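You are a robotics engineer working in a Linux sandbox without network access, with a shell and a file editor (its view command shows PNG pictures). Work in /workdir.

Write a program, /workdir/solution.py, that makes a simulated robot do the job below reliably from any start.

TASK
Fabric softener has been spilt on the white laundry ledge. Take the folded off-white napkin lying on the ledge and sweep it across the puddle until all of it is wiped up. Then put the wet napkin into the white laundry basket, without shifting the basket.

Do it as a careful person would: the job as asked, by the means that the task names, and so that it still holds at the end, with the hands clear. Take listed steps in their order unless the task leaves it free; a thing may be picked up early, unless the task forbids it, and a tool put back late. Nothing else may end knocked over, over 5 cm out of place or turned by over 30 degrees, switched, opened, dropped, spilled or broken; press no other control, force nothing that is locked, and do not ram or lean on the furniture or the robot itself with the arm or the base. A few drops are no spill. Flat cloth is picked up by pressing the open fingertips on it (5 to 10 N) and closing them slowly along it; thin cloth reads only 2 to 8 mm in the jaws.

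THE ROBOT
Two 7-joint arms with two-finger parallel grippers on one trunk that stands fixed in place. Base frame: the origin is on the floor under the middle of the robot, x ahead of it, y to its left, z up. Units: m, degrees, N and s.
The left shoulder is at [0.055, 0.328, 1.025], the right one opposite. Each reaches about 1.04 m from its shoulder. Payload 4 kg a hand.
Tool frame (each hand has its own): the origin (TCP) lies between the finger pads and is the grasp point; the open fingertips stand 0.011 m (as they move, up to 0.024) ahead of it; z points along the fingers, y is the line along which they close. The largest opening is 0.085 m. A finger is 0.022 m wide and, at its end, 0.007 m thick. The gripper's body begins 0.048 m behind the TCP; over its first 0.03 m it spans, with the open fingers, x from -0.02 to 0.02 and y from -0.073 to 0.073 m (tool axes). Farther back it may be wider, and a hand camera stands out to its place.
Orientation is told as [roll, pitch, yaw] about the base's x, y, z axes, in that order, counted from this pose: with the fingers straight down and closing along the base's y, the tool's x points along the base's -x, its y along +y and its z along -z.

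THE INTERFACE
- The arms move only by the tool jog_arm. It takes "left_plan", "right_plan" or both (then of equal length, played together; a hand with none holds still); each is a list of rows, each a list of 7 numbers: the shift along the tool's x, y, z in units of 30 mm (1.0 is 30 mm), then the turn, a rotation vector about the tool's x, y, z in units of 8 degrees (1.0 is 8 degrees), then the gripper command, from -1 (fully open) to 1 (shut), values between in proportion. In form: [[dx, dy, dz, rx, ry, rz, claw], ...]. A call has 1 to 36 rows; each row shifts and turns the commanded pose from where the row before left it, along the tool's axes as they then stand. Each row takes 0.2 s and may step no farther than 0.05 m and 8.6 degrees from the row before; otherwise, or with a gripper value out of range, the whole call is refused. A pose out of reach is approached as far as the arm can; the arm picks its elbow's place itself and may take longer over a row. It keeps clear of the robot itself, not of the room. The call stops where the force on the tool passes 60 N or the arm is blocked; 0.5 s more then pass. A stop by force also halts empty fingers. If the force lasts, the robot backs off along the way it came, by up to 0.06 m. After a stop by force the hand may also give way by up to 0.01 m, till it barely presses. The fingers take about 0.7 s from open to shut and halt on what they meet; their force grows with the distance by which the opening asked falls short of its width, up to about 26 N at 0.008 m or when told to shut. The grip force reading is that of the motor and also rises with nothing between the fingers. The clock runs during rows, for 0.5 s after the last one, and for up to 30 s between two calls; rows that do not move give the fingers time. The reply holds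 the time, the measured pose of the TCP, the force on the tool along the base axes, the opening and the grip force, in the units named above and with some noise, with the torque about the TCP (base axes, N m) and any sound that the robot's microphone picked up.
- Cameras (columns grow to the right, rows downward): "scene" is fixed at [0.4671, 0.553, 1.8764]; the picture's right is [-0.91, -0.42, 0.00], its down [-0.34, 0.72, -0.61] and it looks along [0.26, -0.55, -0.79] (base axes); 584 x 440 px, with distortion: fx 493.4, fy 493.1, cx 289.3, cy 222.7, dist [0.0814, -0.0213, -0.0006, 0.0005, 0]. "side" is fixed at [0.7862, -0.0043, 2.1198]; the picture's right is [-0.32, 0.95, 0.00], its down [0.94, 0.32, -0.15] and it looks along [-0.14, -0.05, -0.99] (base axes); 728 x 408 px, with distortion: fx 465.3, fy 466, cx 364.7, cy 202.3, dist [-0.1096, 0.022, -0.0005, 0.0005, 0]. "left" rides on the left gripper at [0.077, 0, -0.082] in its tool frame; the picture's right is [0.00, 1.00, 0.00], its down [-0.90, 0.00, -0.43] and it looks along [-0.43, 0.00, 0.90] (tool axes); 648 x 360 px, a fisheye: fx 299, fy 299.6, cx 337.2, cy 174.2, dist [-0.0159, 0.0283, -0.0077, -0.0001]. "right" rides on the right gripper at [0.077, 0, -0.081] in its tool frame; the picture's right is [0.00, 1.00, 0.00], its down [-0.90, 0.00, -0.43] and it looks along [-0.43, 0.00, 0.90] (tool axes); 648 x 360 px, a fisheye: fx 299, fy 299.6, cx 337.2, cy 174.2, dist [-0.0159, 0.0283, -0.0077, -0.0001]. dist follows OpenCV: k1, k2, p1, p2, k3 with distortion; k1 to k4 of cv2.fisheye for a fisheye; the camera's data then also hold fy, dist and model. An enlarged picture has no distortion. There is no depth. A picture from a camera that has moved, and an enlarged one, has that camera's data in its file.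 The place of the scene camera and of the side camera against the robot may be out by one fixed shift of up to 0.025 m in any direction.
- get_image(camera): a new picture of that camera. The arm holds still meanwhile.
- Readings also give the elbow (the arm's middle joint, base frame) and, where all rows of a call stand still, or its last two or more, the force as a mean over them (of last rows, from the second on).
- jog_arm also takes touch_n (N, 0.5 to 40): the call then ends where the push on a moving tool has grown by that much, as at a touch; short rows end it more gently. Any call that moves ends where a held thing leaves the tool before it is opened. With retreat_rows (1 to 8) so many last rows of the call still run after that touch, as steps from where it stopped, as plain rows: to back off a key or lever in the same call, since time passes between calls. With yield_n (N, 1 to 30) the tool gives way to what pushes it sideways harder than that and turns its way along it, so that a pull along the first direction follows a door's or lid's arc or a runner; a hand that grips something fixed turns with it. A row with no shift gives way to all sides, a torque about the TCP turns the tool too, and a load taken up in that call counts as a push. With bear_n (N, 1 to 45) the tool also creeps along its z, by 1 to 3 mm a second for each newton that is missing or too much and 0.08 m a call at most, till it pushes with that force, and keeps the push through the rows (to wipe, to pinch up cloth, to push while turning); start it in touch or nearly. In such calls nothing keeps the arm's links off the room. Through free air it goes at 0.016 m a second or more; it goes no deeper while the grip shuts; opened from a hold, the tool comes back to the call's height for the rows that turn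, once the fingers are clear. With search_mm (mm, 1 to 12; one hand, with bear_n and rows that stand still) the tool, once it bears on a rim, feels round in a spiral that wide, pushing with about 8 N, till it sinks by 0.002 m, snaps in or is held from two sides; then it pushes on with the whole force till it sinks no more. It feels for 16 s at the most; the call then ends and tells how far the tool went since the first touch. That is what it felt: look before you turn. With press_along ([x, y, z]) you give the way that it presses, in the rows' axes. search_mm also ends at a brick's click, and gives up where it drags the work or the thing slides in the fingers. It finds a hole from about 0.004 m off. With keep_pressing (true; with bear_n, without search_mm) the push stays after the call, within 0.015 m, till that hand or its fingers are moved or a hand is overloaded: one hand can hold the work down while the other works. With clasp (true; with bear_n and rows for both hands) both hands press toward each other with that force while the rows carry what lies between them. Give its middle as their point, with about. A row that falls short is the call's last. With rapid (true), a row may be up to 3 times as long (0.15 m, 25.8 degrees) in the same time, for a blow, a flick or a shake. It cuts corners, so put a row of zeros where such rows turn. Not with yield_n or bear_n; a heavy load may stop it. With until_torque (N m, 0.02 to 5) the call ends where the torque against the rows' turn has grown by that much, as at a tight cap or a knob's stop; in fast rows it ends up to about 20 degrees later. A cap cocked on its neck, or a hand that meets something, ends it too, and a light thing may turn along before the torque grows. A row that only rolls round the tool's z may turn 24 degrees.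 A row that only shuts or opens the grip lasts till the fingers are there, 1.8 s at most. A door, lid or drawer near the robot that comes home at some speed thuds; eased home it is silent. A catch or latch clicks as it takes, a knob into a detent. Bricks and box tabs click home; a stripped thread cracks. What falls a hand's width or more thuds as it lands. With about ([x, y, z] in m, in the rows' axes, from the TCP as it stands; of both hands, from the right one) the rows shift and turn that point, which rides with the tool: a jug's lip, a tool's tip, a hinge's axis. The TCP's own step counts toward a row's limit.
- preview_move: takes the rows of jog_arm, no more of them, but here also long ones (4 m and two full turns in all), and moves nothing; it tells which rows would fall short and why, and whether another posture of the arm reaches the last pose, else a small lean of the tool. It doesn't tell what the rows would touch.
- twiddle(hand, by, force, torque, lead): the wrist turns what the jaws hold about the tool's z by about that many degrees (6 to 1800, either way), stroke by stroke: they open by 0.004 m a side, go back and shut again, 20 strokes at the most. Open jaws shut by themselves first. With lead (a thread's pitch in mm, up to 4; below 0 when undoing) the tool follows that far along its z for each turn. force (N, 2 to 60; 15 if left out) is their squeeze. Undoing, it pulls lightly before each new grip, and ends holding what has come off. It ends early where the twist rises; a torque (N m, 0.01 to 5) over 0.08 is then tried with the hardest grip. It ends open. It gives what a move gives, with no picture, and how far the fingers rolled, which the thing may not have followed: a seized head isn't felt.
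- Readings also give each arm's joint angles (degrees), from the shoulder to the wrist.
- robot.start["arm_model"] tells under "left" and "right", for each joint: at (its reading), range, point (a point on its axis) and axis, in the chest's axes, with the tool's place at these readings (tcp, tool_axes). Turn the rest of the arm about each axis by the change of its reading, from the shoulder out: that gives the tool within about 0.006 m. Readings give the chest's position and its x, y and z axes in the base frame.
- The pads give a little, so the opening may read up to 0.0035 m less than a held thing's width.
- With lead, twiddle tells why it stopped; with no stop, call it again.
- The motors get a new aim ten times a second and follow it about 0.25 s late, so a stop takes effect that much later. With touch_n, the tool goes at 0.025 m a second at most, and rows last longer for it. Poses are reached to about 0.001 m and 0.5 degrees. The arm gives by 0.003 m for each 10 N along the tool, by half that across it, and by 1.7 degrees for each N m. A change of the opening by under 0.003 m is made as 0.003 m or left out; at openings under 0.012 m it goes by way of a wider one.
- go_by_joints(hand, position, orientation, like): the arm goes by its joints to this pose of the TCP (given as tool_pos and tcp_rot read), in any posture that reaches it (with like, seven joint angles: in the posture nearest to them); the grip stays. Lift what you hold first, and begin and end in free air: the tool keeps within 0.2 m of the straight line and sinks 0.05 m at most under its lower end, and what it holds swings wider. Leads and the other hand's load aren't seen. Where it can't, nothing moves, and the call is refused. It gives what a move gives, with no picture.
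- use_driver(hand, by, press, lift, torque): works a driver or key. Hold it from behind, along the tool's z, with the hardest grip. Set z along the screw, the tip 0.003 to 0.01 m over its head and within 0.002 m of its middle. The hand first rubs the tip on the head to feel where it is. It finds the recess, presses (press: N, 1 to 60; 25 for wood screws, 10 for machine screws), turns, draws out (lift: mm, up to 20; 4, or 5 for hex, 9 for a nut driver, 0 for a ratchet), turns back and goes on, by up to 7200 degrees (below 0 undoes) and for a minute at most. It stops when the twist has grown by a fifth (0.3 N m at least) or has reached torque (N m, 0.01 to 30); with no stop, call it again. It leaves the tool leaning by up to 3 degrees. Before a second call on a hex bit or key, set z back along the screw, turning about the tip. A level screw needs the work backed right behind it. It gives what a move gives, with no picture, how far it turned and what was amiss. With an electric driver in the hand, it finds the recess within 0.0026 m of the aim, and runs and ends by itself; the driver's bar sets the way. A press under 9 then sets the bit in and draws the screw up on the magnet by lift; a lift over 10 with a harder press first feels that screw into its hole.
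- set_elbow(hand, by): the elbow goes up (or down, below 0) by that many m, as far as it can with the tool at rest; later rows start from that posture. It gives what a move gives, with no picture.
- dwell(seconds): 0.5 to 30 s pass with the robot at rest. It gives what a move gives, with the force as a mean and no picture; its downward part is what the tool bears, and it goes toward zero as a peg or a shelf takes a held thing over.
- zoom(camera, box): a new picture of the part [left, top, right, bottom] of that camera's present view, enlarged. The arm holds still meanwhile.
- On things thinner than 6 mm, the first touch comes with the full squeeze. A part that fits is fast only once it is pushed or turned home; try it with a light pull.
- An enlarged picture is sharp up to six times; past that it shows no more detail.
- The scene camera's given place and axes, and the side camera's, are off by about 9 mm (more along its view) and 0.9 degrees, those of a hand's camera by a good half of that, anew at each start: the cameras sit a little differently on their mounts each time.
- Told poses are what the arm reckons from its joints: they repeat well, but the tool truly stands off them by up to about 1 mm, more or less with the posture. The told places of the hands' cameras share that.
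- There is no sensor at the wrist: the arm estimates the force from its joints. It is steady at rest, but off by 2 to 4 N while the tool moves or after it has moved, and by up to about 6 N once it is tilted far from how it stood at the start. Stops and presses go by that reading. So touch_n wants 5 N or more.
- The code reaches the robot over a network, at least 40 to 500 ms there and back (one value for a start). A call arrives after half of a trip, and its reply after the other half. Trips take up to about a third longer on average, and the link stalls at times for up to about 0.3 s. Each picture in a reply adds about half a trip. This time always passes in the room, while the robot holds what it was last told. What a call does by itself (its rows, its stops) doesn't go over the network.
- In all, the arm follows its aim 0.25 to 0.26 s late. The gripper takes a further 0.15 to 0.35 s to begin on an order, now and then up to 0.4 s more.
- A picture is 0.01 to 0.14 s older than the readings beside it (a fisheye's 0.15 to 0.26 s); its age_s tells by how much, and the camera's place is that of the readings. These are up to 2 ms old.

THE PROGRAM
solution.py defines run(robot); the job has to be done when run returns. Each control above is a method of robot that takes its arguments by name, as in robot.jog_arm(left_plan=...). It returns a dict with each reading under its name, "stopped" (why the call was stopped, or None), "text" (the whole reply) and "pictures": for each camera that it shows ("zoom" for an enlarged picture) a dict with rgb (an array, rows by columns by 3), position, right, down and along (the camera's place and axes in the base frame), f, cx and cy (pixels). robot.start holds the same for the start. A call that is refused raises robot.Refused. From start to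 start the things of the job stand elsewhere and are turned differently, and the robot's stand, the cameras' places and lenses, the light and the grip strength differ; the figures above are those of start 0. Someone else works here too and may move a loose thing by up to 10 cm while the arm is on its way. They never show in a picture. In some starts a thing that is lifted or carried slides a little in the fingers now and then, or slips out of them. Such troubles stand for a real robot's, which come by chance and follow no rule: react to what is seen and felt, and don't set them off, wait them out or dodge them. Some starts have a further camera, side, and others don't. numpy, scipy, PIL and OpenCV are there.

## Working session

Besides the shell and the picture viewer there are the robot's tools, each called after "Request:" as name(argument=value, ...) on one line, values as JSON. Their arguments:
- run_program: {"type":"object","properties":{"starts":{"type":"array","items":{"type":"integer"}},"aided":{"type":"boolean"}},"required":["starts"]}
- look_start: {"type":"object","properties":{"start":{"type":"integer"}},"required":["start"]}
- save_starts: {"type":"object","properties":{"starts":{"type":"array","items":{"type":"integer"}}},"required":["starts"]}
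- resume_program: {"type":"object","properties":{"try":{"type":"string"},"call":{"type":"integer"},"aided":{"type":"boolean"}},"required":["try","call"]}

Start 0 reads:
time_s: 0.0
left_tool_pos: [0.3739, 0.3352, 1.1294]
left_tcp_rot: [0.0, -0.1, 0.0]
left_force: [0.0, 0.0, 0.0]
left_ft_torque: [0.0, 0.0, 0.0]
left_grip_width: 0.0851
left_finger_force: 0.2
left_joint angles: [-108.8, -20.3, -77.8, 89.9, -19.9, 94.2, -149.9]
left_elbow: [0.0991, 0.1829, 1.417]
right_tool_pos: [0.3739, -0.3353, 1.1293]
right_tcp_rot: [0.0, 0.0, -0.1]
right_force: [0.0, 0.0, 0.0]
right_ft_torque: [0.0, 0.0, 0.0]
right_grip_width: 0.0851
right_finger_force: 0.0
right_joint angles: [104.3, -27.7, 70.2, 92.8, 26.1, 96.5, 146.7]
right_elbow: [0.116, -0.5118, 1.4]
chest position: [-0.0, 0.0001, 1.0247]
chest axes: [[1.0, 0.0, 0.0], [0.0, 1.0, 0.0], [0.0, 0.0, 1.0]]
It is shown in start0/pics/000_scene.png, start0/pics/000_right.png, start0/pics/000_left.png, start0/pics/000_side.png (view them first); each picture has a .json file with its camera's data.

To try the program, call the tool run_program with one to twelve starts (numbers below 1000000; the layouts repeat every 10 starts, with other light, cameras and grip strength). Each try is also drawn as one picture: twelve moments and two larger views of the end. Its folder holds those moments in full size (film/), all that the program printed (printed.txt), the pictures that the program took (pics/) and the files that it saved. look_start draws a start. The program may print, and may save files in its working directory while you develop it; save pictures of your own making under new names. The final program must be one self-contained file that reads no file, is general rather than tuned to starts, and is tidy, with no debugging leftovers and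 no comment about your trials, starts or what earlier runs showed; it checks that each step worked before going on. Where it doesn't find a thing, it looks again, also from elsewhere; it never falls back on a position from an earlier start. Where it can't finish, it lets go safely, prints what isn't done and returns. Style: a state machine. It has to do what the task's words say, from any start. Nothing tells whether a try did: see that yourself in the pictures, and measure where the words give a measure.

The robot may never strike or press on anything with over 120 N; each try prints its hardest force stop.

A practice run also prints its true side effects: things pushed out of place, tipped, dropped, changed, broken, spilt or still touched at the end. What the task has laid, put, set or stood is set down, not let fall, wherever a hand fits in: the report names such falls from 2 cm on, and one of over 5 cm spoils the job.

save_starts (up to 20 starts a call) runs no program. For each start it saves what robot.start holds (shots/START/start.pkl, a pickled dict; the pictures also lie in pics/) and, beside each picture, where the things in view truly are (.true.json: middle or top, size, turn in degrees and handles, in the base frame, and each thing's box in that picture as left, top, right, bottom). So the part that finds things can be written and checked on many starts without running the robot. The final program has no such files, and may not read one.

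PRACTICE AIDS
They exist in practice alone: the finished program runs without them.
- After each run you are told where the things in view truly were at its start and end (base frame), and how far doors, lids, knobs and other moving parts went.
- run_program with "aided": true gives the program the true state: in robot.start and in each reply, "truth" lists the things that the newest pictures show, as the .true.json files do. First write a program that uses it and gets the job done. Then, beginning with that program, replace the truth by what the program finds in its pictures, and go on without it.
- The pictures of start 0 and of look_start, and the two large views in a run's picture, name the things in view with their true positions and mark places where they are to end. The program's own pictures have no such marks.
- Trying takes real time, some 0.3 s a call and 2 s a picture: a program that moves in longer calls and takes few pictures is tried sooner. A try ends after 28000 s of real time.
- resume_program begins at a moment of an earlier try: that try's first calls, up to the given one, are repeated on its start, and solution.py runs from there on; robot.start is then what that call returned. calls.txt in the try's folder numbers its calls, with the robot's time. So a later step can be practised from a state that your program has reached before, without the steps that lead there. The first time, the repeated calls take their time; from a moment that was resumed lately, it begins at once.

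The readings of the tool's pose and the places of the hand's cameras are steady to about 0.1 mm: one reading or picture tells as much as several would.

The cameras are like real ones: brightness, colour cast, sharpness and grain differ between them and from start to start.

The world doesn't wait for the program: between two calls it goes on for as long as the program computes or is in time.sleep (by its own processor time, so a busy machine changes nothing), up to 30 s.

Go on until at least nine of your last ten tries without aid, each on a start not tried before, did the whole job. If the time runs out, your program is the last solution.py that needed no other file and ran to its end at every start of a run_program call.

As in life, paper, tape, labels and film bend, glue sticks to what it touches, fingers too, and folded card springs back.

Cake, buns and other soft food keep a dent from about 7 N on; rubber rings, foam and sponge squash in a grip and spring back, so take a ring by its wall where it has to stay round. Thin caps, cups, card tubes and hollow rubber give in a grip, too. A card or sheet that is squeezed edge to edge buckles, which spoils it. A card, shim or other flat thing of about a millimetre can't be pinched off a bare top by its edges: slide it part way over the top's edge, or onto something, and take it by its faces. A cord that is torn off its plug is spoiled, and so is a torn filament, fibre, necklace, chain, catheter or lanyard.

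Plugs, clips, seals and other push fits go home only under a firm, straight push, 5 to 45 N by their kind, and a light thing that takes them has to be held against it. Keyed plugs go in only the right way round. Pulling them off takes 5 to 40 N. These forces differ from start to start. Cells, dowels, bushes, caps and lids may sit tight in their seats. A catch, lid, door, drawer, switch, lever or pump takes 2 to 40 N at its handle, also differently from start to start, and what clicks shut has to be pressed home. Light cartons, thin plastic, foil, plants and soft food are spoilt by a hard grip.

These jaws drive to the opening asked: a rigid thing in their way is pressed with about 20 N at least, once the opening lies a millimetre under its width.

```bash
cd /workdir; ls -laR . | head -50; for f in start0/pics/*.json; do echo $f; cat $f; echo; done; nproc; free -g; python3 -c "import cv2, scipy, numpy; print(cv2.__version__, scipy.__version__, numpy.__version__)"; pip list 2>/dev/null
```

```text
.:
total 16
drwxr-xr-x  4 agent agent 4096 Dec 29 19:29 .
drwxr-xr-x 22 root  root  4096 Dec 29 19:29 ..
drwxr-xr-x  2 agent agent 4096 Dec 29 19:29 pics
drwxr-xr-x  3 agent agent 4096 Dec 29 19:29 start0

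./pics:
total 8
drwxr-xr-x 2 agent agent 4096 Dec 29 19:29 .
drwxr-xr-x 4 agent agent 4096 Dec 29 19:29 ..

./start0:
total 12
drwxr-xr-x 3 agent agent 4096 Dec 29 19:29 .
drwxr-xr-x 4 agent agent 4096 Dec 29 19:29 ..
drwxr-xr-x 2 agent agent 4096 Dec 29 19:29 pics

./start0/pics:
total 1488
drwxr-xr-x 2 agent agent   4096 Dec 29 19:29 .
drwxr-xr-x 3 agent agent   4096 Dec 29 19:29 ..
-rw-r--r-- 1 agent agent    270 Jan  1  1970 000_left.json
-rw-r--r-- 1 agent agent 315288 Jan  1  1970 000_left.png
-rw-r--r-- 1 agent agent    274 Jan  1  1970 000_right.json
-rw-r--r-- 1 agent agent 286518 Jan  1  1970 000_right.png
-rw-r--r-- 1 agent agent    277 Jan  1  1970 000_scene.json
-rw-r--r-- 1 agent agent 428320 Jan  1  1970 000_scene.png
-rw-r--r-- 1 agent agent    277 Jan  1  1970 000_side.json
-rw-r--r-- 1 agent agent 466735 Jan  1  1970 000_side.png
start0/pics/000_left.json
{"position": [0.2972, 0.3355, 1.2116], "right": [-0.0004, 1.0, 0.0006], "down": [0.9026, 0.0, 0.4305], "along": [0.4305, 0.0006, -0.9026], "f": 299.0, "cx": 337.2, "cy": 174.2, "fy": 299.6, "dist": [-0.0159, 0.0283, -0.0077, -0.0001], "model": "fisheye", "age_s": 0.252}
start0/pics/000_right.json
{"position": [0.2969, -0.3346, 1.2106], "right": [0.0009, 1.0, 0.0002], "down": [0.9029, -0.0009, 0.4299], "along": [0.4299, -0.0002, -0.9029], "f": 299.0, "cx": 337.2, "cy": 174.2, "fy": 299.6, "dist": [-0.0159, 0.0283, -0.0077, -0.0001], "model": "fisheye", "age_s": 0.18}
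start0/pics/000_scene.json
{"position": [0.4671, 0.553, 1.8764], "right": [-0.9061, -0.4231, 0.0], "down": [-0.3361, 0.7196, -0.6077], "along": [0.2571, -0.5506, -0.7942], "f": 493.4, "cx": 289.3, "cy": 222.7, "fy": 493.1, "dist": [0.0814, -0.0213, -0.0006, 0.0005, 0], "model": "radial", "age_s": 0.079}
start0/pics/000_side.json
{"position": [0.7862, -0.0043, 2.1198], "right": [-0.3202, 0.9474, 0.0], "down": [0.9373, 0.3167, -0.1454], "along": [-0.1378, -0.0466, -0.9894], "f": 465.3, "cx": 364.7, "cy": 202.3, "fy": 466.0, "dist": [-0.1096, 0.022, -0.0005, 0.0005, 0], "model": "radial", "age_s": 0.105}
2
               total        used        free      shared  buff/cache   available
Mem:               3           0           3           0           0           3
Swap:              0           0           0
4.12.0 1.16.1 2.3.5
```

View /workdir/start0/pics/000_scene.png

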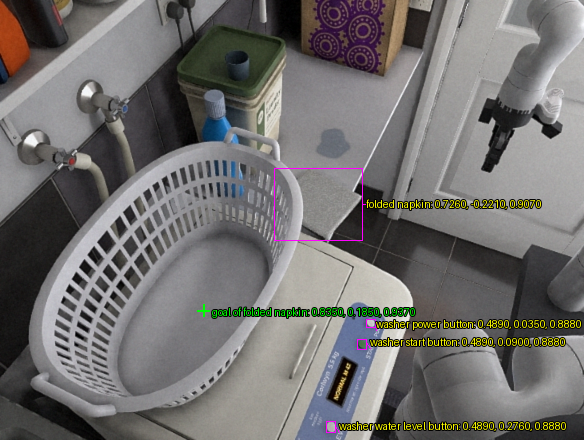

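View /workdir/start0/pics/000_side.png

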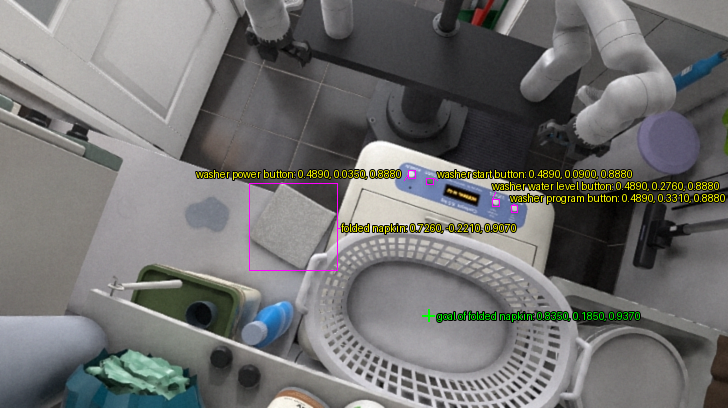

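View /workdir/start0/pics/000_left.png

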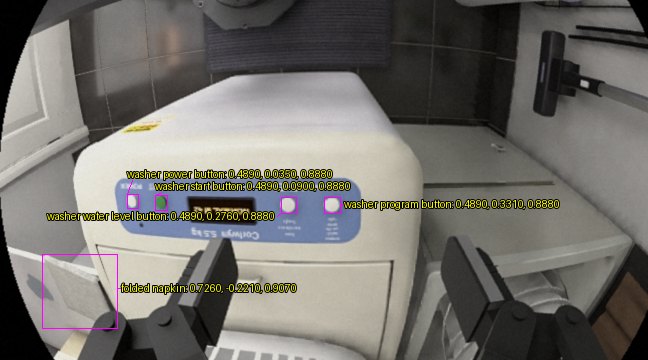

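View /workdir/start0/pics/000_right.png

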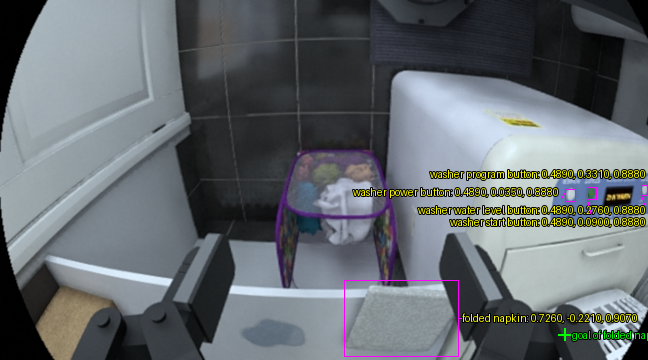

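Request:
save_starts(starts=[0,1,2,3,4,5,6,7,8,9,10,11,12,13,14,15,16,17,18,19])

```text
shots/0: start.pkl, pics/000_scene.true.json, pics/000_right.true.json, pics/000_left.true.json, pics/000_side.true.json
shots/1: start.pkl, pics/000_scene.true.json, pics/000_right.true.json, pics/000_left.true.json, pics/000_side.true.json
shots/2: start.pkl, pics/000_scene.true.json, pics/000_right.true.json, pics/000_left.true.json, pics/000_side.true.json
shots/3: start.pkl, pics/000_scene.true.json, pics/000_right.true.json, pics/000_left.true.json, pics/000_side.true.json
shots/4: start.pkl, pics/000_scene.true.json, pics/000_right.true.json, pics/000_left.true.json, pics/000_side.true.json
shots/5: start.pkl, pics/000_scene.true.json, pics/000_right.true.json, pics/000_left.true.json, pics/000_side.true.json
shots/6: start.pkl, pics/000_scene.true.json, pics/000_right.true.json, pics/000_left.true.json, pics/000_side.true.json
shots/7: start.pkl, pics/000_scene.true.json, pics/000_right.true.json, pics/000_left.true.json, pics/000_side.true.json
shots/8: start.pkl, pics/000_scene.true.json, pics/000_right.true.json, pics/000_left.true.json, pics/000_side.true.json
shots/9: start.pkl, pics/000_scene.true.json, pics/000_right.true.json, pics/000_left.true.json, pics/000_side.true.json
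shots/10: start.pkl, pics/000_scene.true.json, pics/000_right.true.json, pics/000_left.true.json, pics/000_side.true.json
shots/11: start.pkl, pics/000_scene.true.json, pics/000_right.true.json, pics/000_left.true.json, pics/000_side.true.json
shots/12: start.pkl, pics/000_scene.true.json, pics/000_right.true.json, pics/000_left.true.json, pics/000_side.true.json
shots/13: start.pkl, pics/000_scene.true.json, pics/000_right.true.json, pics/000_left.true.json, pics/000_side.true.json
shots/14: start.pkl, pics/000_scene.true.json, pics/000_right.true.json, pics/000_left.true.json, pics/000_side.true.json
shots/15: start.pkl, pics/000_scene.true.json, pics/000_right.true.json, pics/000_left.true.json, pics/000_side.true.json
shots/16: start.pkl, pics/000_scene.true.json, pics/000_right.true.json, pics/000_left.true.json, pics/000_side.true.json
shots/17: start.pkl, pics/000_scene.true.json, pics/000_right.true.json, pics/000_left.true.json, pics/000_side.true.json
shots/18: start.pkl, pics/000_scene.true.json, pics/000_right.true.json, pics/000_left.true.json, pics/000_side.true.json
shots/19: start.pkl, pics/000_scene.true.json, pics/000_right.true.json, pics/000_left.true.json, pics/000_side.true.json
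```

```bash
cd /workdir; ls shots/0/pics; cat shots/0/pics/000_scene.true.json; echo; cat shots/0/pics/000_right.true.json; python3 -c "
import pickle, pprint
s=pickle.load(open('shots/0/start.pkl','rb'))
for k,v in s.items():
    if k=='pictures':
        for c,p in v.items(): print(c,{a:(b if a!='rgb' else b.shape) for a,b in p.items()})
    else: print(k, v)
"
```

```text
000_left.json
000_left.png
000_left.true.json
000_right.json
000_right.png
000_right.true.json
000_scene.json
000_scene.png
000_scene.true.json
000_side.json
000_side.png
000_side.true.json
{"time_s": 0.0, "things": [{"name": "folded napkin", "centre": [0.726, -0.221, 0.907], "size": [0.164, 0.164, 0.014], "yaw": -101.0, "tilt": 0, "foot_top_z": [0.9, 0.914], "box": [274, 168, 362, 240]}, {"name": "white laundry basket", "top": [0.835, 0.185, 0.937], "size": [0.32, 0.18], "yaw": -90.0}, {"name": "washer program button", "centre": [0.489, 0.331, 0.888], "handles": [[0.489, 0.331, 0.89]], "moves": "slides", "axis": [0.24, 0.0, -0.97], "now": -0.0, "shut_open": [0.0, 0.003]}, {"name": "washer water level button", "centre": [0.489, 0.276, 0.888], "handles": [[0.489, 0.276, 0.89]], "moves": "slides", "axis": [0.24, 0.0, -0.97], "now": -0.0, "shut_open": [0.0, 0.003], "box": [326, 421, 335, 432]}, {"name": "washer start button", "centre": [0.489, 0.09, 0.888], "handles": [[0.489, 0.09, 0.89]], "moves": "slides", "axis": [0.24, 0.0, -0.97], "now": -0.0, "shut_open": [0.0, 0.003], "box": [357, 339, 366, 349]}, {"name": "washer power button", "centre": [0.489, 0.035, 0.888], "handles": [[0.489, 0.035, 0.89]], "moves": "slides", "axis": [0.24, 0.0, -0.97], "now": -0.0, "shut_open": [0.0, 0.003], "box": [366, 319, 375, 327]}]}
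{"time_s": 0.0, "things": [{"name": "folded napkin", "centre": [0.726, -0.221, 0.907], "size": [0.164, 0.164, 0.014], "yaw": -101.0, "tilt": 0, "foot_top_z": [0.9, 0.914], "box": [344, 280, 458, 356]}, {"name": "white laundry basket", "top": [0.835, 0.185, 0.937], "size": [0.32, 0.18], "yaw": -90.0}, {"name": "washer program button", "centre": [0.489, 0.331, 0.888], "handles": [[0.489, 0.331, 0.89]], "moves": "slides", "axis": [0.24, 0.0, -0.97], "now": -0.0, "shut_open": [0.0, 0.003], "box": [653, 184, 659, 194]}, {"name": "washer water level button", "centre": [0.489, 0.276, 0.888], "handles": [[0.489, 0.276, 0.89]], "moves": "slides", "axis": [0.24, 0.0, -0.97], "now": -0.0, "shut_open": [0.0, 0.003], "box": [641, 185, 647, 195]}, {"name": "washer start button", "centre": [0.489, 0.09, 0.888], "handles": [[0.489, 0.09, 0.89]], "moves": "slides", "axis": [0.24, 0.0, -0.97], "now": -0.0, "shut_open": [0.0, 0.003], "box": [587, 187, 596, 199]}, {"name": "washer power button", "centre": [0.489, 0.035, 0.888], "handles": [[0.489, 0.035, 0.89]], "moves": "slides", "axis": [0.24, 0.0, -0.97], "now": -0.0, "shut_open": [0.0, 0.003], "box": [565, 189, 575, 201]}]}stopped None
text time_s: 0.0
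left_tool_pos: [0.3739, 0.3352, 1.1294]
left_tcp_rot: [0.0, -0.1, 0.0]
left_force: [0.0, 0.0, 0.0]
left_ft_torque: [0.0, 0.0, 0.0]
left_grip_width: 0.0851
left_finger_force: 0.2
left_joint angles: [-108.8, -20.3, -77.8, 89.9, -19.9, 94.2, -149.9]
left_elbow: [0.0991, 0.1829, 1.417]
right_tool_pos: [0.3739, -0.3353, 1.1293]
right_tcp_rot: [0.0, 0.0, -0.1]
right_force: [0.0, 0.0, 0.0]
right_ft_torque: [0.0, 0.0, 0.0]
right_grip_width: 0.0851
right_finger_force: 0.0
right_joint angles: [104.3, -27.7, 70.2, 92.8, 26.1, 96.5, 146.7]
right_elbow: [0.116, -0.5118, 1.4]
chest position: [-0.0, 0.0001, 1.0247]
chest axes: [[1.0, 0.0, 0.0], [0.0, 1.0, 0.0], [0.0, 0.0, 1.0]]
time_s 0.0
left_tool_pos [0.3739, 0.3352, 1.1294]
left_tcp_rot [0.0, -0.1, 0.0]
left_force [0.0, 0.0, 0.0]
left_ft_torque [0.0, 0.0, 0.0]
left_grip_width 0.0851
left_finger_force 0.2
left_joint angles [-108.8, -20.3, -77.8, 89.9, -19.9, 94.2, -149.9]
left_elbow [0.0991, 0.1829, 1.417]
right_tool_pos [0.3739, -0.3353, 1.1293]
right_tcp_rot [0.0, 0.0, -0.1]
right_force [0.0, 0.0, 0.0]
right_ft_torque [0.0, 0.0, 0.0]
right_grip_width 0.0851
right_finger_force 0.0
right_joint angles [104.3, -27.7, 70.2, 92.8, 26.1, 96.5, 146.7]
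right_elbow [0.116, -0.5118, 1.4]
chest position [-0.0, 0.0001, 1.0247]
chest axes [[1.0, 0.0, 0.0], [0.0, 1.0, 0.0], [0.0, 0.0, 1.0]]
scene {'position': array([0.4671, 0.553 , 1.8764]), 'right': array([-0.9061, -0.4231,  0.    ]), 'down': array([-0.3361,  0.7196, -0.6077]), 'along': array([ 0.2571, -0.5506, -0.7942]), 'f': 493.4, 'cx': 289.3, 'cy': 222.7, 'fy': 493.1, 'dist': array([ 0.0814, -0.0213, -0.0006,  0.0005,  0.    ]), 'model': 'radial', 'age_s': 0.079, 'rgb': (440, 584, 3)}
right {'position': array([ 0.2969, -0.3346,  1.2106]), 'right': array([9.e-04, 1.e+00, 2.e-04]), 'down': array([ 9.029e-01, -9.000e-04,  4.299e-01]), 'along': array([ 4.299e-01, -2.000e-04, -9.029e-01]), 'f': 299.0, 'cx': 337.2, 'cy': 174.2, 'fy': 299.6, 'dist': array([-0.0159,  0.0283, -0.0077, -0.0001]), 'model': 'fisheye', 'age_s': 0.18, 'rgb': (360, 648, 3)}
left {'position': array([0.2972, 0.3355, 1.2116]), 'right': array([-4.e-04,  1.e+00,  6.e-04]), 'down': array([0.9026, 0.    , 0.4305]), 'along': array([ 4.305e-01,  6.000e-04, -9.026e-01]), 'f': 299.0, 'cx': 337.2, 'cy': 174.2, 'fy': 299.6, 'dist': array([-0.0159,  0.0283, -0.0077, -0.0001]), 'model': 'fisheye', 'age_s': 0.252, 'rgb': (360, 648, 3)}
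side {'position': array([ 0.7862, -0.0043,  2.1198]), 'right': array([-0.3202,  0.9474,  0.    ]), 'down': array([ 0.9373,  0.3167, -0.1454]), 'along': array([-0.1378, -0.0466, -0.9894]), 'f': 465.3, 'cx': 364.7, 'cy': 202.3, 'fy': 466.0, 'dist': array([-0.1096,  0.022 , -0.0005,  0.0005,  0.    ]), 'model': 'radial', 'age_s': 0.105, 'rgb': (408, 728, 3)}
arm_model {'left': {'at': [-108.77, -20.3, -77.84, 89.86, -19.89, 94.23, -149.85], 'range': [[-175.0, 175.0], [-126.0, 126.0], [-175.0, 175.0], [2.0, 145.0], [-175.0, 175.0], [-117.0, 117.0], [-175.0, 175.0]], 'point': [[0.06, 0.33, -0.1284], [0.0549, 0.3283, 0.0], [0.0724, 0.2571, 0.1973], [0.099, 0.1829, 0.3925], [0.2819, 0.2822, 0.406], [0.3733, 0.3351, 0.414], [0.3736, 0.3351, 0.2465]], 'axis': [[0.0, 0.0, -1.0], [-0.9468, -0.3218, 0.0], [0.1116, -0.3284, 0.9379], [-0.4945, 0.8003, 0.3391], [0.8623, 0.5008, 0.0753], [-0.5022, 0.8647, -0.0002], [0.0014, 0.0006, -1.0]], 'slides': [False, False, False, False, False, False, False], 'tcp': [0.3738, 0.3352, 0.1045], 'tool_axes': [[-1.0, 0.0, -0.0014], [0.0, 1.0, 0.0006], [0.0014, 0.0006, -1.0]]}, 'right': {'at': [104.29, -27.67, 70.15, 92.83, 26.08, 96.48, 146.66], 'range': [[-175.0, 175.0], [-126.0, 126.0], [-175.0, 175.0], [2.0, 145.0], [-175.0, 175.0], [-117.0, 117.0], [-175.0, 175.0]], 'point': [[0.06, -0.33, -0.1284], [0.0652, -0.3287, 0.0], [0.0955, -0.4218, 0.1863], [0.1162, -0.5118, 0.3754], [0.2859, -0.3936, 0.4019], [0.3738, -0.3357, 0.414], [0.3738, -0.3355, 0.2465]], 'axis': [[0.0, 0.0, 1.0], [-0.9691, -0.2468, 0.0], [-0.1146, 0.4499, -0.8857], [-0.5346, 0.7235, 0.4367], [-0.8306, -0.5451, -0.1137], [-0.5487, 0.836, -0.0001], [-0.0007, -0.0004, 1.0]], 'slides': [False, False, False, False, False, False, False], 'tcp': [0.3739, -0.3354, 0.1045], 'tool_axes': [[-1.0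, 0.0011, -0.0007], [0.0011, 1.0, 0.0004], [0.0007, 0.0004, -1.0]]}}
```

```bash
cd /workdir; mkdir -p dev; cat > dev/mont.py <<'E'
import pickle, numpy as np, cv2, sys
def load(i): return pickle.load(open(f'/workdir/shots/{i}/start.pkl','rb'))
def montage(ims, cols, w=None):
    H=max(i.shape[0] for i in ims); W=max(i.shape[1] for i in ims)
    rows=(len(ims)+cols-1)//cols
    out=np.zeros((rows*H,cols*W,3),np.uint8)
    for k,i in enumerate(ims):
        if i.ndim==2: i=np.dstack([i]*3)
        r,c=divmod(k,cols); out[r*H:r*H+i.shape[0],c*W:c*W+i.shape[1]]=i
    if w: out=cv2.resize(out,(w,int(out.shape[0]*w/out.shape[1])),interpolation=cv2.INTER_AREA)
    return out
def save(n,im): cv2.imwrite(n,im[...,::-1] if im.ndim==3 else im)
if __name__=='__main__':
    for cam in ['scene','right','side','left']:
        for a in (0,10):
            ims=[]
            for i in range(a,a+10):
                s=load(i)
                if cam in s['pictures']:
                    im=s['pictures'][cam]['rgb'].copy(); cv2.putText(im,str(i),(10,30),0,1,(255,0,0),2); ims.append(im)
            save(f'/workdir/dev/m_{cam}_{a}.png',montage(ims,3))
E
python3 dev/mont.py; python3 -c "
import json,pickle
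for i in range(20):
    s=pickle.load(open(f'shots/{i}/start.pkl','rb'))
    print(i,list(s['pictures']), s['right_tool_pos'], s['left_tool_pos'],s['chest position'], s['pictures']['scene']['position'],s['pictures']['scene']['rgb'].shape)
    t=json.load(open(f'shots/{i}/pics/000_scene.true.json'))
    print('   ',[ (x) for x in (t if isinstance(t,list) else t.get('things',t)) if 'button' not in str(x)])
"
```

```text
0 ['scene', 'right', 'left', 'side'] [0.3739, -0.3353, 1.1293] [0.3739, 0.3352, 1.1294] [-0.0, 0.0001, 1.0247] [0.4671 0.553  1.8764] (440, 584, 3)
    [{'name': 'folded napkin', 'centre': [0.726, -0.221, 0.907], 'size': [0.164, 0.164, 0.014], 'yaw': -101.0, 'tilt': 0, 'foot_top_z': [0.9, 0.914], 'box': [274, 168, 362, 240]}, {'name': 'white laundry basket', 'top': [0.835, 0.185, 0.937], 'size': [0.32, 0.18], 'yaw': -90.0}]
1 ['scene', 'right', 'left', 'side'] [0.3736, -0.3357, 1.1293] [0.3744, 0.3355, 1.1295] [-0.0001, 0.0, 1.0249] [0.3299 0.5829 1.841 ] (440, 584, 3)
    [{'name': 'folded napkin', 'centre': [0.741, -0.206, 0.907], 'size': [0.164, 0.164, 0.014], 'yaw': -5.0, 'tilt': 0, 'foot_top_z': [0.9, 0.914], 'box': [286, 188, 367, 257]}, {'name': 'white laundry basket', 'top': [0.835, 0.235, 0.937], 'size': [0.32, 0.18], 'yaw': -90.0}]
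2 ['scene', 'right', 'left', 'side'] [0.3738, -0.3354, 1.1291] [0.3743, 0.3356, 1.1296] [-0.0, 0.0001, 1.0248] [0.4275 0.5437 1.8598] (440, 584, 3)
    [{'name': 'folded napkin', 'centre': [0.783, -0.319, 0.907], 'size': [0.164, 0.164, 0.014], 'yaw': 83.0, 'tilt': 0, 'foot_top_z': [0.9, 0.914], 'box': [269, 163, 355, 229]}, {'name': 'white laundry basket', 'top': [0.835, 0.135, 0.937], 'size': [0.32, 0.18], 'yaw': -90.0}]
3 ['scene', 'right', 'left', 'side'] [0.3739, -0.3356, 1.1294] [0.3744, 0.3348, 1.1294] [-0.0002, 0.0001, 1.0247] [0.3208 0.4731 1.8786] (440, 584, 3)
    [{'name': 'folded napkin', 'centre': [0.752, -0.303, 0.907], 'size': [0.164, 0.164, 0.014], 'yaw': -25.0, 'tilt': 0, 'foot_top_z': [0.9, 0.914], 'box': [306, 181, 385, 252]}, {'name': 'white laundry basket', 'top': [0.835, 0.135, 0.937], 'size': [0.32, 0.18], 'yaw': -90.0}]
4 ['scene', 'right', 'left', 'side'] [0.3731, -0.3348, 1.1296] [0.3736, 0.3357, 1.1293] [0.0001, 0.0002, 1.0248] [0.4939 0.7694 2.1641] (440, 584, 3)
    [{'name': 'folded napkin', 'centre': [0.757, -0.254, 0.907], 'size': [0.164, 0.164, 0.014], 'yaw': 84.0, 'tilt': 0, 'foot_top_z': [0.9, 0.914], 'box': [266, 167, 342, 228]}, {'name': 'white laundry basket', 'top': [0.835, 0.185, 0.937], 'size': [0.32, 0.18], 'yaw': -90.0}]
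5 ['scene', 'right', 'left', 'side'] [0.3742, -0.3357, 1.1293] [0.3738, 0.3353, 1.1292] [0.0, 0.0, 1.0247] [0.3985 0.4498 1.9392] (440, 584, 3)
    [{'name': 'folded napkin', 'centre': [0.848, -0.259, 0.907], 'size': [0.164, 0.164, 0.014], 'yaw': -94.0, 'tilt': 0, 'foot_top_z': [0.9, 0.914], 'box': [260, 172, 356, 252]}, {'name': 'white laundry basket', 'top': [0.885, 0.135, 0.937], 'size': [0.32, 0.18], 'yaw': -90.0}]
6 ['scene', 'right', 'left', 'side'] [0.3734, -0.3357, 1.129] [0.3737, 0.3353, 1.1294] [-0.0001, -0.0, 1.0248] [0.3206 0.6198 1.7395] (440, 584, 3)
    [{'name': 'folded napkin', 'centre': [0.783, -0.203, 0.907], 'size': [0.164, 0.164, 0.014], 'yaw': -180.0, 'tilt': 0, 'foot_top_z': [0.9, 0.914], 'box': [263, 222, 346, 277]}, {'name': 'white laundry basket', 'top': [0.835, 0.185, 0.937], 'size': [0.32, 0.18], 'yaw': -90.0}]
7 ['scene', 'right', 'left', 'side'] [0.3736, -0.3355, 1.129] [0.3734, 0.3351, 1.1296] [0.0001, -0.0002, 1.0248] [0.3948 0.5937 1.9099] (440, 584, 3)
    [{'name': 'folded napkin', 'centre': [0.794, -0.194, 0.907], 'size': [0.164, 0.164, 0.014], 'yaw': -179.0, 'tilt': 0, 'foot_top_z': [0.9, 0.914], 'box': [277, 140, 364, 211]}, {'name': 'white laundry basket', 'top': [0.835, 0.285, 0.937], 'size': [0.32, 0.18], 'yaw': -90.0}]
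8 ['scene', 'right', 'left', 'side'] [0.3736, -0.3351, 1.1293] [0.3738, 0.3358, 1.1297] [0.0002, -0.0, 1.0249] [0.4899 0.7187 1.7552] (440, 584, 3)
    [{'name': 'folded napkin', 'centre': [0.784, -0.204, 0.907], 'size': [0.164, 0.164, 0.014], 'yaw': 164.0, 'tilt': 0, 'foot_top_z': [0.9, 0.914], 'box': [281, 194, 363, 251]}, {'name': 'white laundry basket', 'top': [0.885, 0.235, 0.937], 'size': [0.32, 0.18], 'yaw': -90.0}]
9 ['scene', 'right', 'left', 'side'] [0.3739, -0.3355, 1.1293] [0.3738, 0.3355, 1.1294] [0.0, -0.0, 1.0247] [0.8679 0.6855 2.2312] (440, 584, 3)
    [{'name': 'folded napkin', 'centre': [0.787, -0.237, 0.907], 'size': [0.164, 0.164, 0.014], 'yaw': -28.0, 'tilt': 0, 'foot_top_z': [0.9, 0.914], 'box': [141, 181, 214, 238]}, {'name': 'white laundry basket', 'top': [0.885, 0.185, 0.937], 'size': [0.32, 0.18], 'yaw': -90.0}]
10 ['scene', 'right', 'left', 'side'] [0.3736, -0.3357, 1.129] [0.3741, 0.3355, 1.1295] [-0.0, -0.0, 1.0247] [0.5852 0.5404 1.9091] (440, 584, 3)
    [{'name': 'folded napkin', 'centre': [0.726, -0.221, 0.907], 'size': [0.164, 0.164, 0.014], 'yaw': -101.0, 'tilt': 0, 'foot_top_z': [0.9, 0.914], 'box': [264, 195, 364, 277]}, {'name': 'white laundry basket', 'top': [0.835, 0.185, 0.937], 'size': [0.32, 0.18], 'yaw': -90.0}]
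11 ['scene', 'right', 'left', 'side'] [0.3736, -0.3355, 1.1295] [0.374, 0.336, 1.1296] [0.0001, -0.0001, 1.0248] [0.4927 0.786  2.1919] (440, 584, 3)
    [{'name': 'folded napkin', 'centre': [0.741, -0.206, 0.907], 'size': [0.164, 0.164, 0.014], 'yaw': -5.0, 'tilt': 0, 'foot_top_z': [0.9, 0.914], 'box': [269, 170, 346, 233]}, {'name': 'white laundry basket', 'top': [0.835, 0.235, 0.937], 'size': [0.32, 0.18], 'yaw': -90.0}]
12 ['scene', 'right', 'left', 'side'] [0.3733, -0.335, 1.129] [0.3736, 0.3354, 1.1294] [-0.0001, 0.0, 1.0248] [0.3208 0.5238 1.8322] (440, 584, 3)
    [{'name': 'folded napkin', 'centre': [0.783, -0.319, 0.907], 'size': [0.164, 0.164, 0.014], 'yaw': 83.0, 'tilt': 0, 'foot_top_z': [0.9, 0.914], 'box': [273, 192, 355, 255]}, {'name': 'white laundry basket', 'top': [0.835, 0.135, 0.937], 'size': [0.32, 0.18], 'yaw': -90.0}]
13 ['scene', 'right', 'left', 'side'] [0.3735, -0.336, 1.1293] [0.3737, 0.3355, 1.1292] [-0.0001, -0.0002, 1.0248] [0.6384 0.4745 1.955 ] (440, 584, 3)
    [{'name': 'folded napkin', 'centre': [0.752, -0.303, 0.907], 'size': [0.164, 0.164, 0.014], 'yaw': -25.0, 'tilt': 0, 'foot_top_z': [0.9, 0.914], 'box': [210, 145, 289, 208]}, {'name': 'white laundry basket', 'top': [0.835, 0.135, 0.937], 'size': [0.32, 0.18], 'yaw': -90.0}]
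14 ['scene', 'right', 'left', 'side'] [0.3739, -0.3355, 1.1295] [0.3735, 0.3356, 1.1298] [0.0, 0.0001, 1.0246] [0.4277 0.5979 1.8187] (440, 584, 3)
    [{'name': 'folded napkin', 'centre': [0.757, -0.254, 0.907], 'size': [0.164, 0.164, 0.014], 'yaw': 84.0, 'tilt': 0, 'foot_top_z': [0.9, 0.914], 'box': [277, 178, 360, 241]}, {'name': 'white laundry basket', 'top': [0.835, 0.185, 0.937], 'size': [0.32, 0.18], 'yaw': -90.0}]
15 ['scene', 'right', 'left', 'side'] [0.3736, -0.3359, 1.1288] [0.3737, 0.3358, 1.1296] [0.0001, -0.0001, 1.0248] [0.3054 0.484  1.8677] (440, 584, 3)
    [{'name': 'folded napkin', 'centre': [0.848, -0.259, 0.907], 'size': [0.164, 0.164, 0.014], 'yaw': -94.0, 'tilt': 0, 'foot_top_z': [0.9, 0.914], 'box': [269, 199, 359, 270]}, {'name': 'white laundry basket', 'top': [0.885, 0.135, 0.937], 'size': [0.32, 0.18], 'yaw': -90.0}]
16 ['scene', 'right', 'left', 'side'] [0.3733, -0.3352, 1.1292] [0.3737, 0.3358, 1.1294] [0.0001, -0.0001, 1.0248] [ 0.583  -0.6278  1.9236] (440, 584, 3)
    [{'name': 'folded napkin', 'centre': [0.783, -0.203, 0.907], 'size': [0.164, 0.164, 0.014], 'yaw': -180.0, 'tilt': 0, 'foot_top_z': [0.9, 0.914], 'box': [292, 278, 360, 341]}, {'name': 'white laundry basket', 'top': [0.835, 0.185, 0.937], 'size': [0.32, 0.18], 'yaw': -90.0}]
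17 ['scene', 'right', 'left', 'side'] [0.3736, -0.3354, 1.1293] [0.3743, 0.3355, 1.1295] [-0.0001, 0.0001, 1.0248] [0.404  0.6651 1.8502] (440, 584, 3)
    [{'name': 'folded napkin', 'centre': [0.794, -0.194, 0.907], 'size': [0.164, 0.164, 0.014], 'yaw': -179.0, 'tilt': 0, 'foot_top_z': [0.9, 0.914], 'box': [280, 151, 360, 213]}, {'name': 'white laundry basket', 'top': [0.835, 0.285, 0.937], 'size': [0.32, 0.18], 'yaw': -90.0}]
18 ['scene', 'right', 'left', 'side'] [0.3735, -0.3348, 1.129] [0.3741, 0.3362, 1.1303] [-0.0001, 0.0002, 1.0249] [0.6364 0.5856 1.9223] (440, 584, 3)
    [{'name': 'folded napkin', 'centre': [0.784, -0.204, 0.907], 'size': [0.164, 0.164, 0.014], 'yaw': 164.0, 'tilt': 0, 'foot_top_z': [0.9, 0.914], 'box': [228, 165, 310, 234]}, {'name': 'white laundry basket', 'top': [0.885, 0.235, 0.937], 'size': [0.32, 0.18], 'yaw': -90.0}]
19 ['scene', 'right', 'left', 'side'] [0.374, -0.3356, 1.1292] [0.3738, 0.3353, 1.1294] [0.0, 0.0001, 1.0248] [0.5951 0.5604 1.8971] (440, 584, 3)
    [{'name': 'folded napkin', 'centre': [0.787, -0.237, 0.907], 'size': [0.164, 0.164, 0.014], 'yaw': -28.0, 'tilt': 0, 'foot_top_z': [0.9, 0.914], 'box': [271, 190, 375, 273]}, {'name': 'white laundry basket', 'top': [0.885, 0.185, 0.937], 'size': [0.32, 0.18], 'yaw': -90.0}]
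```

View /workdir/dev/m_scene_0.png

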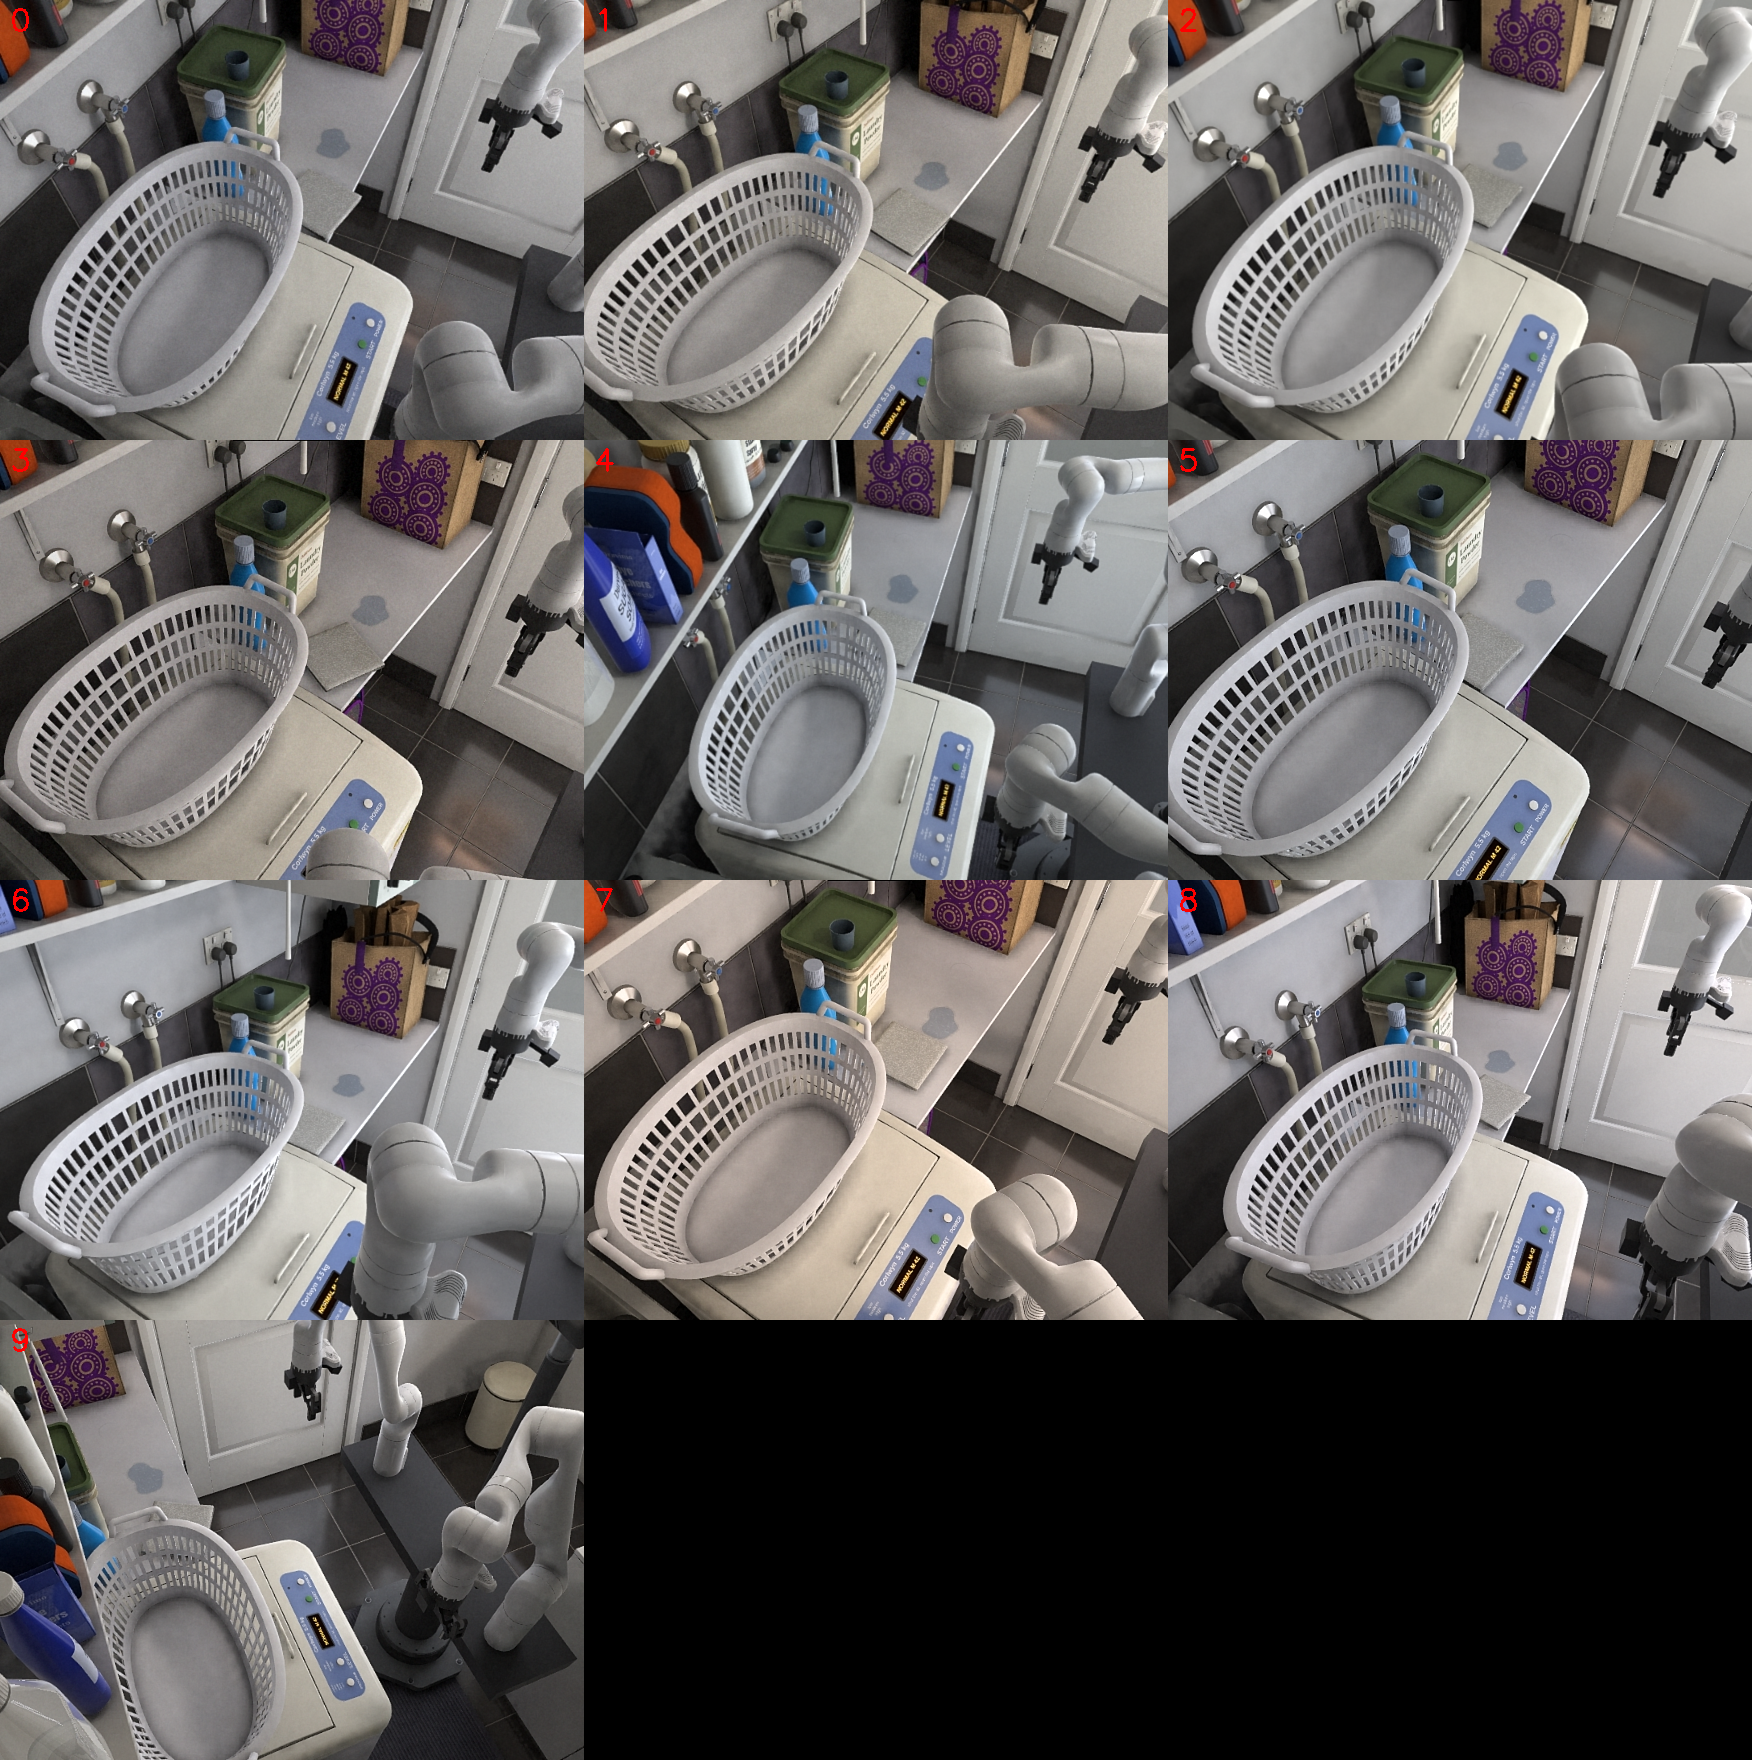

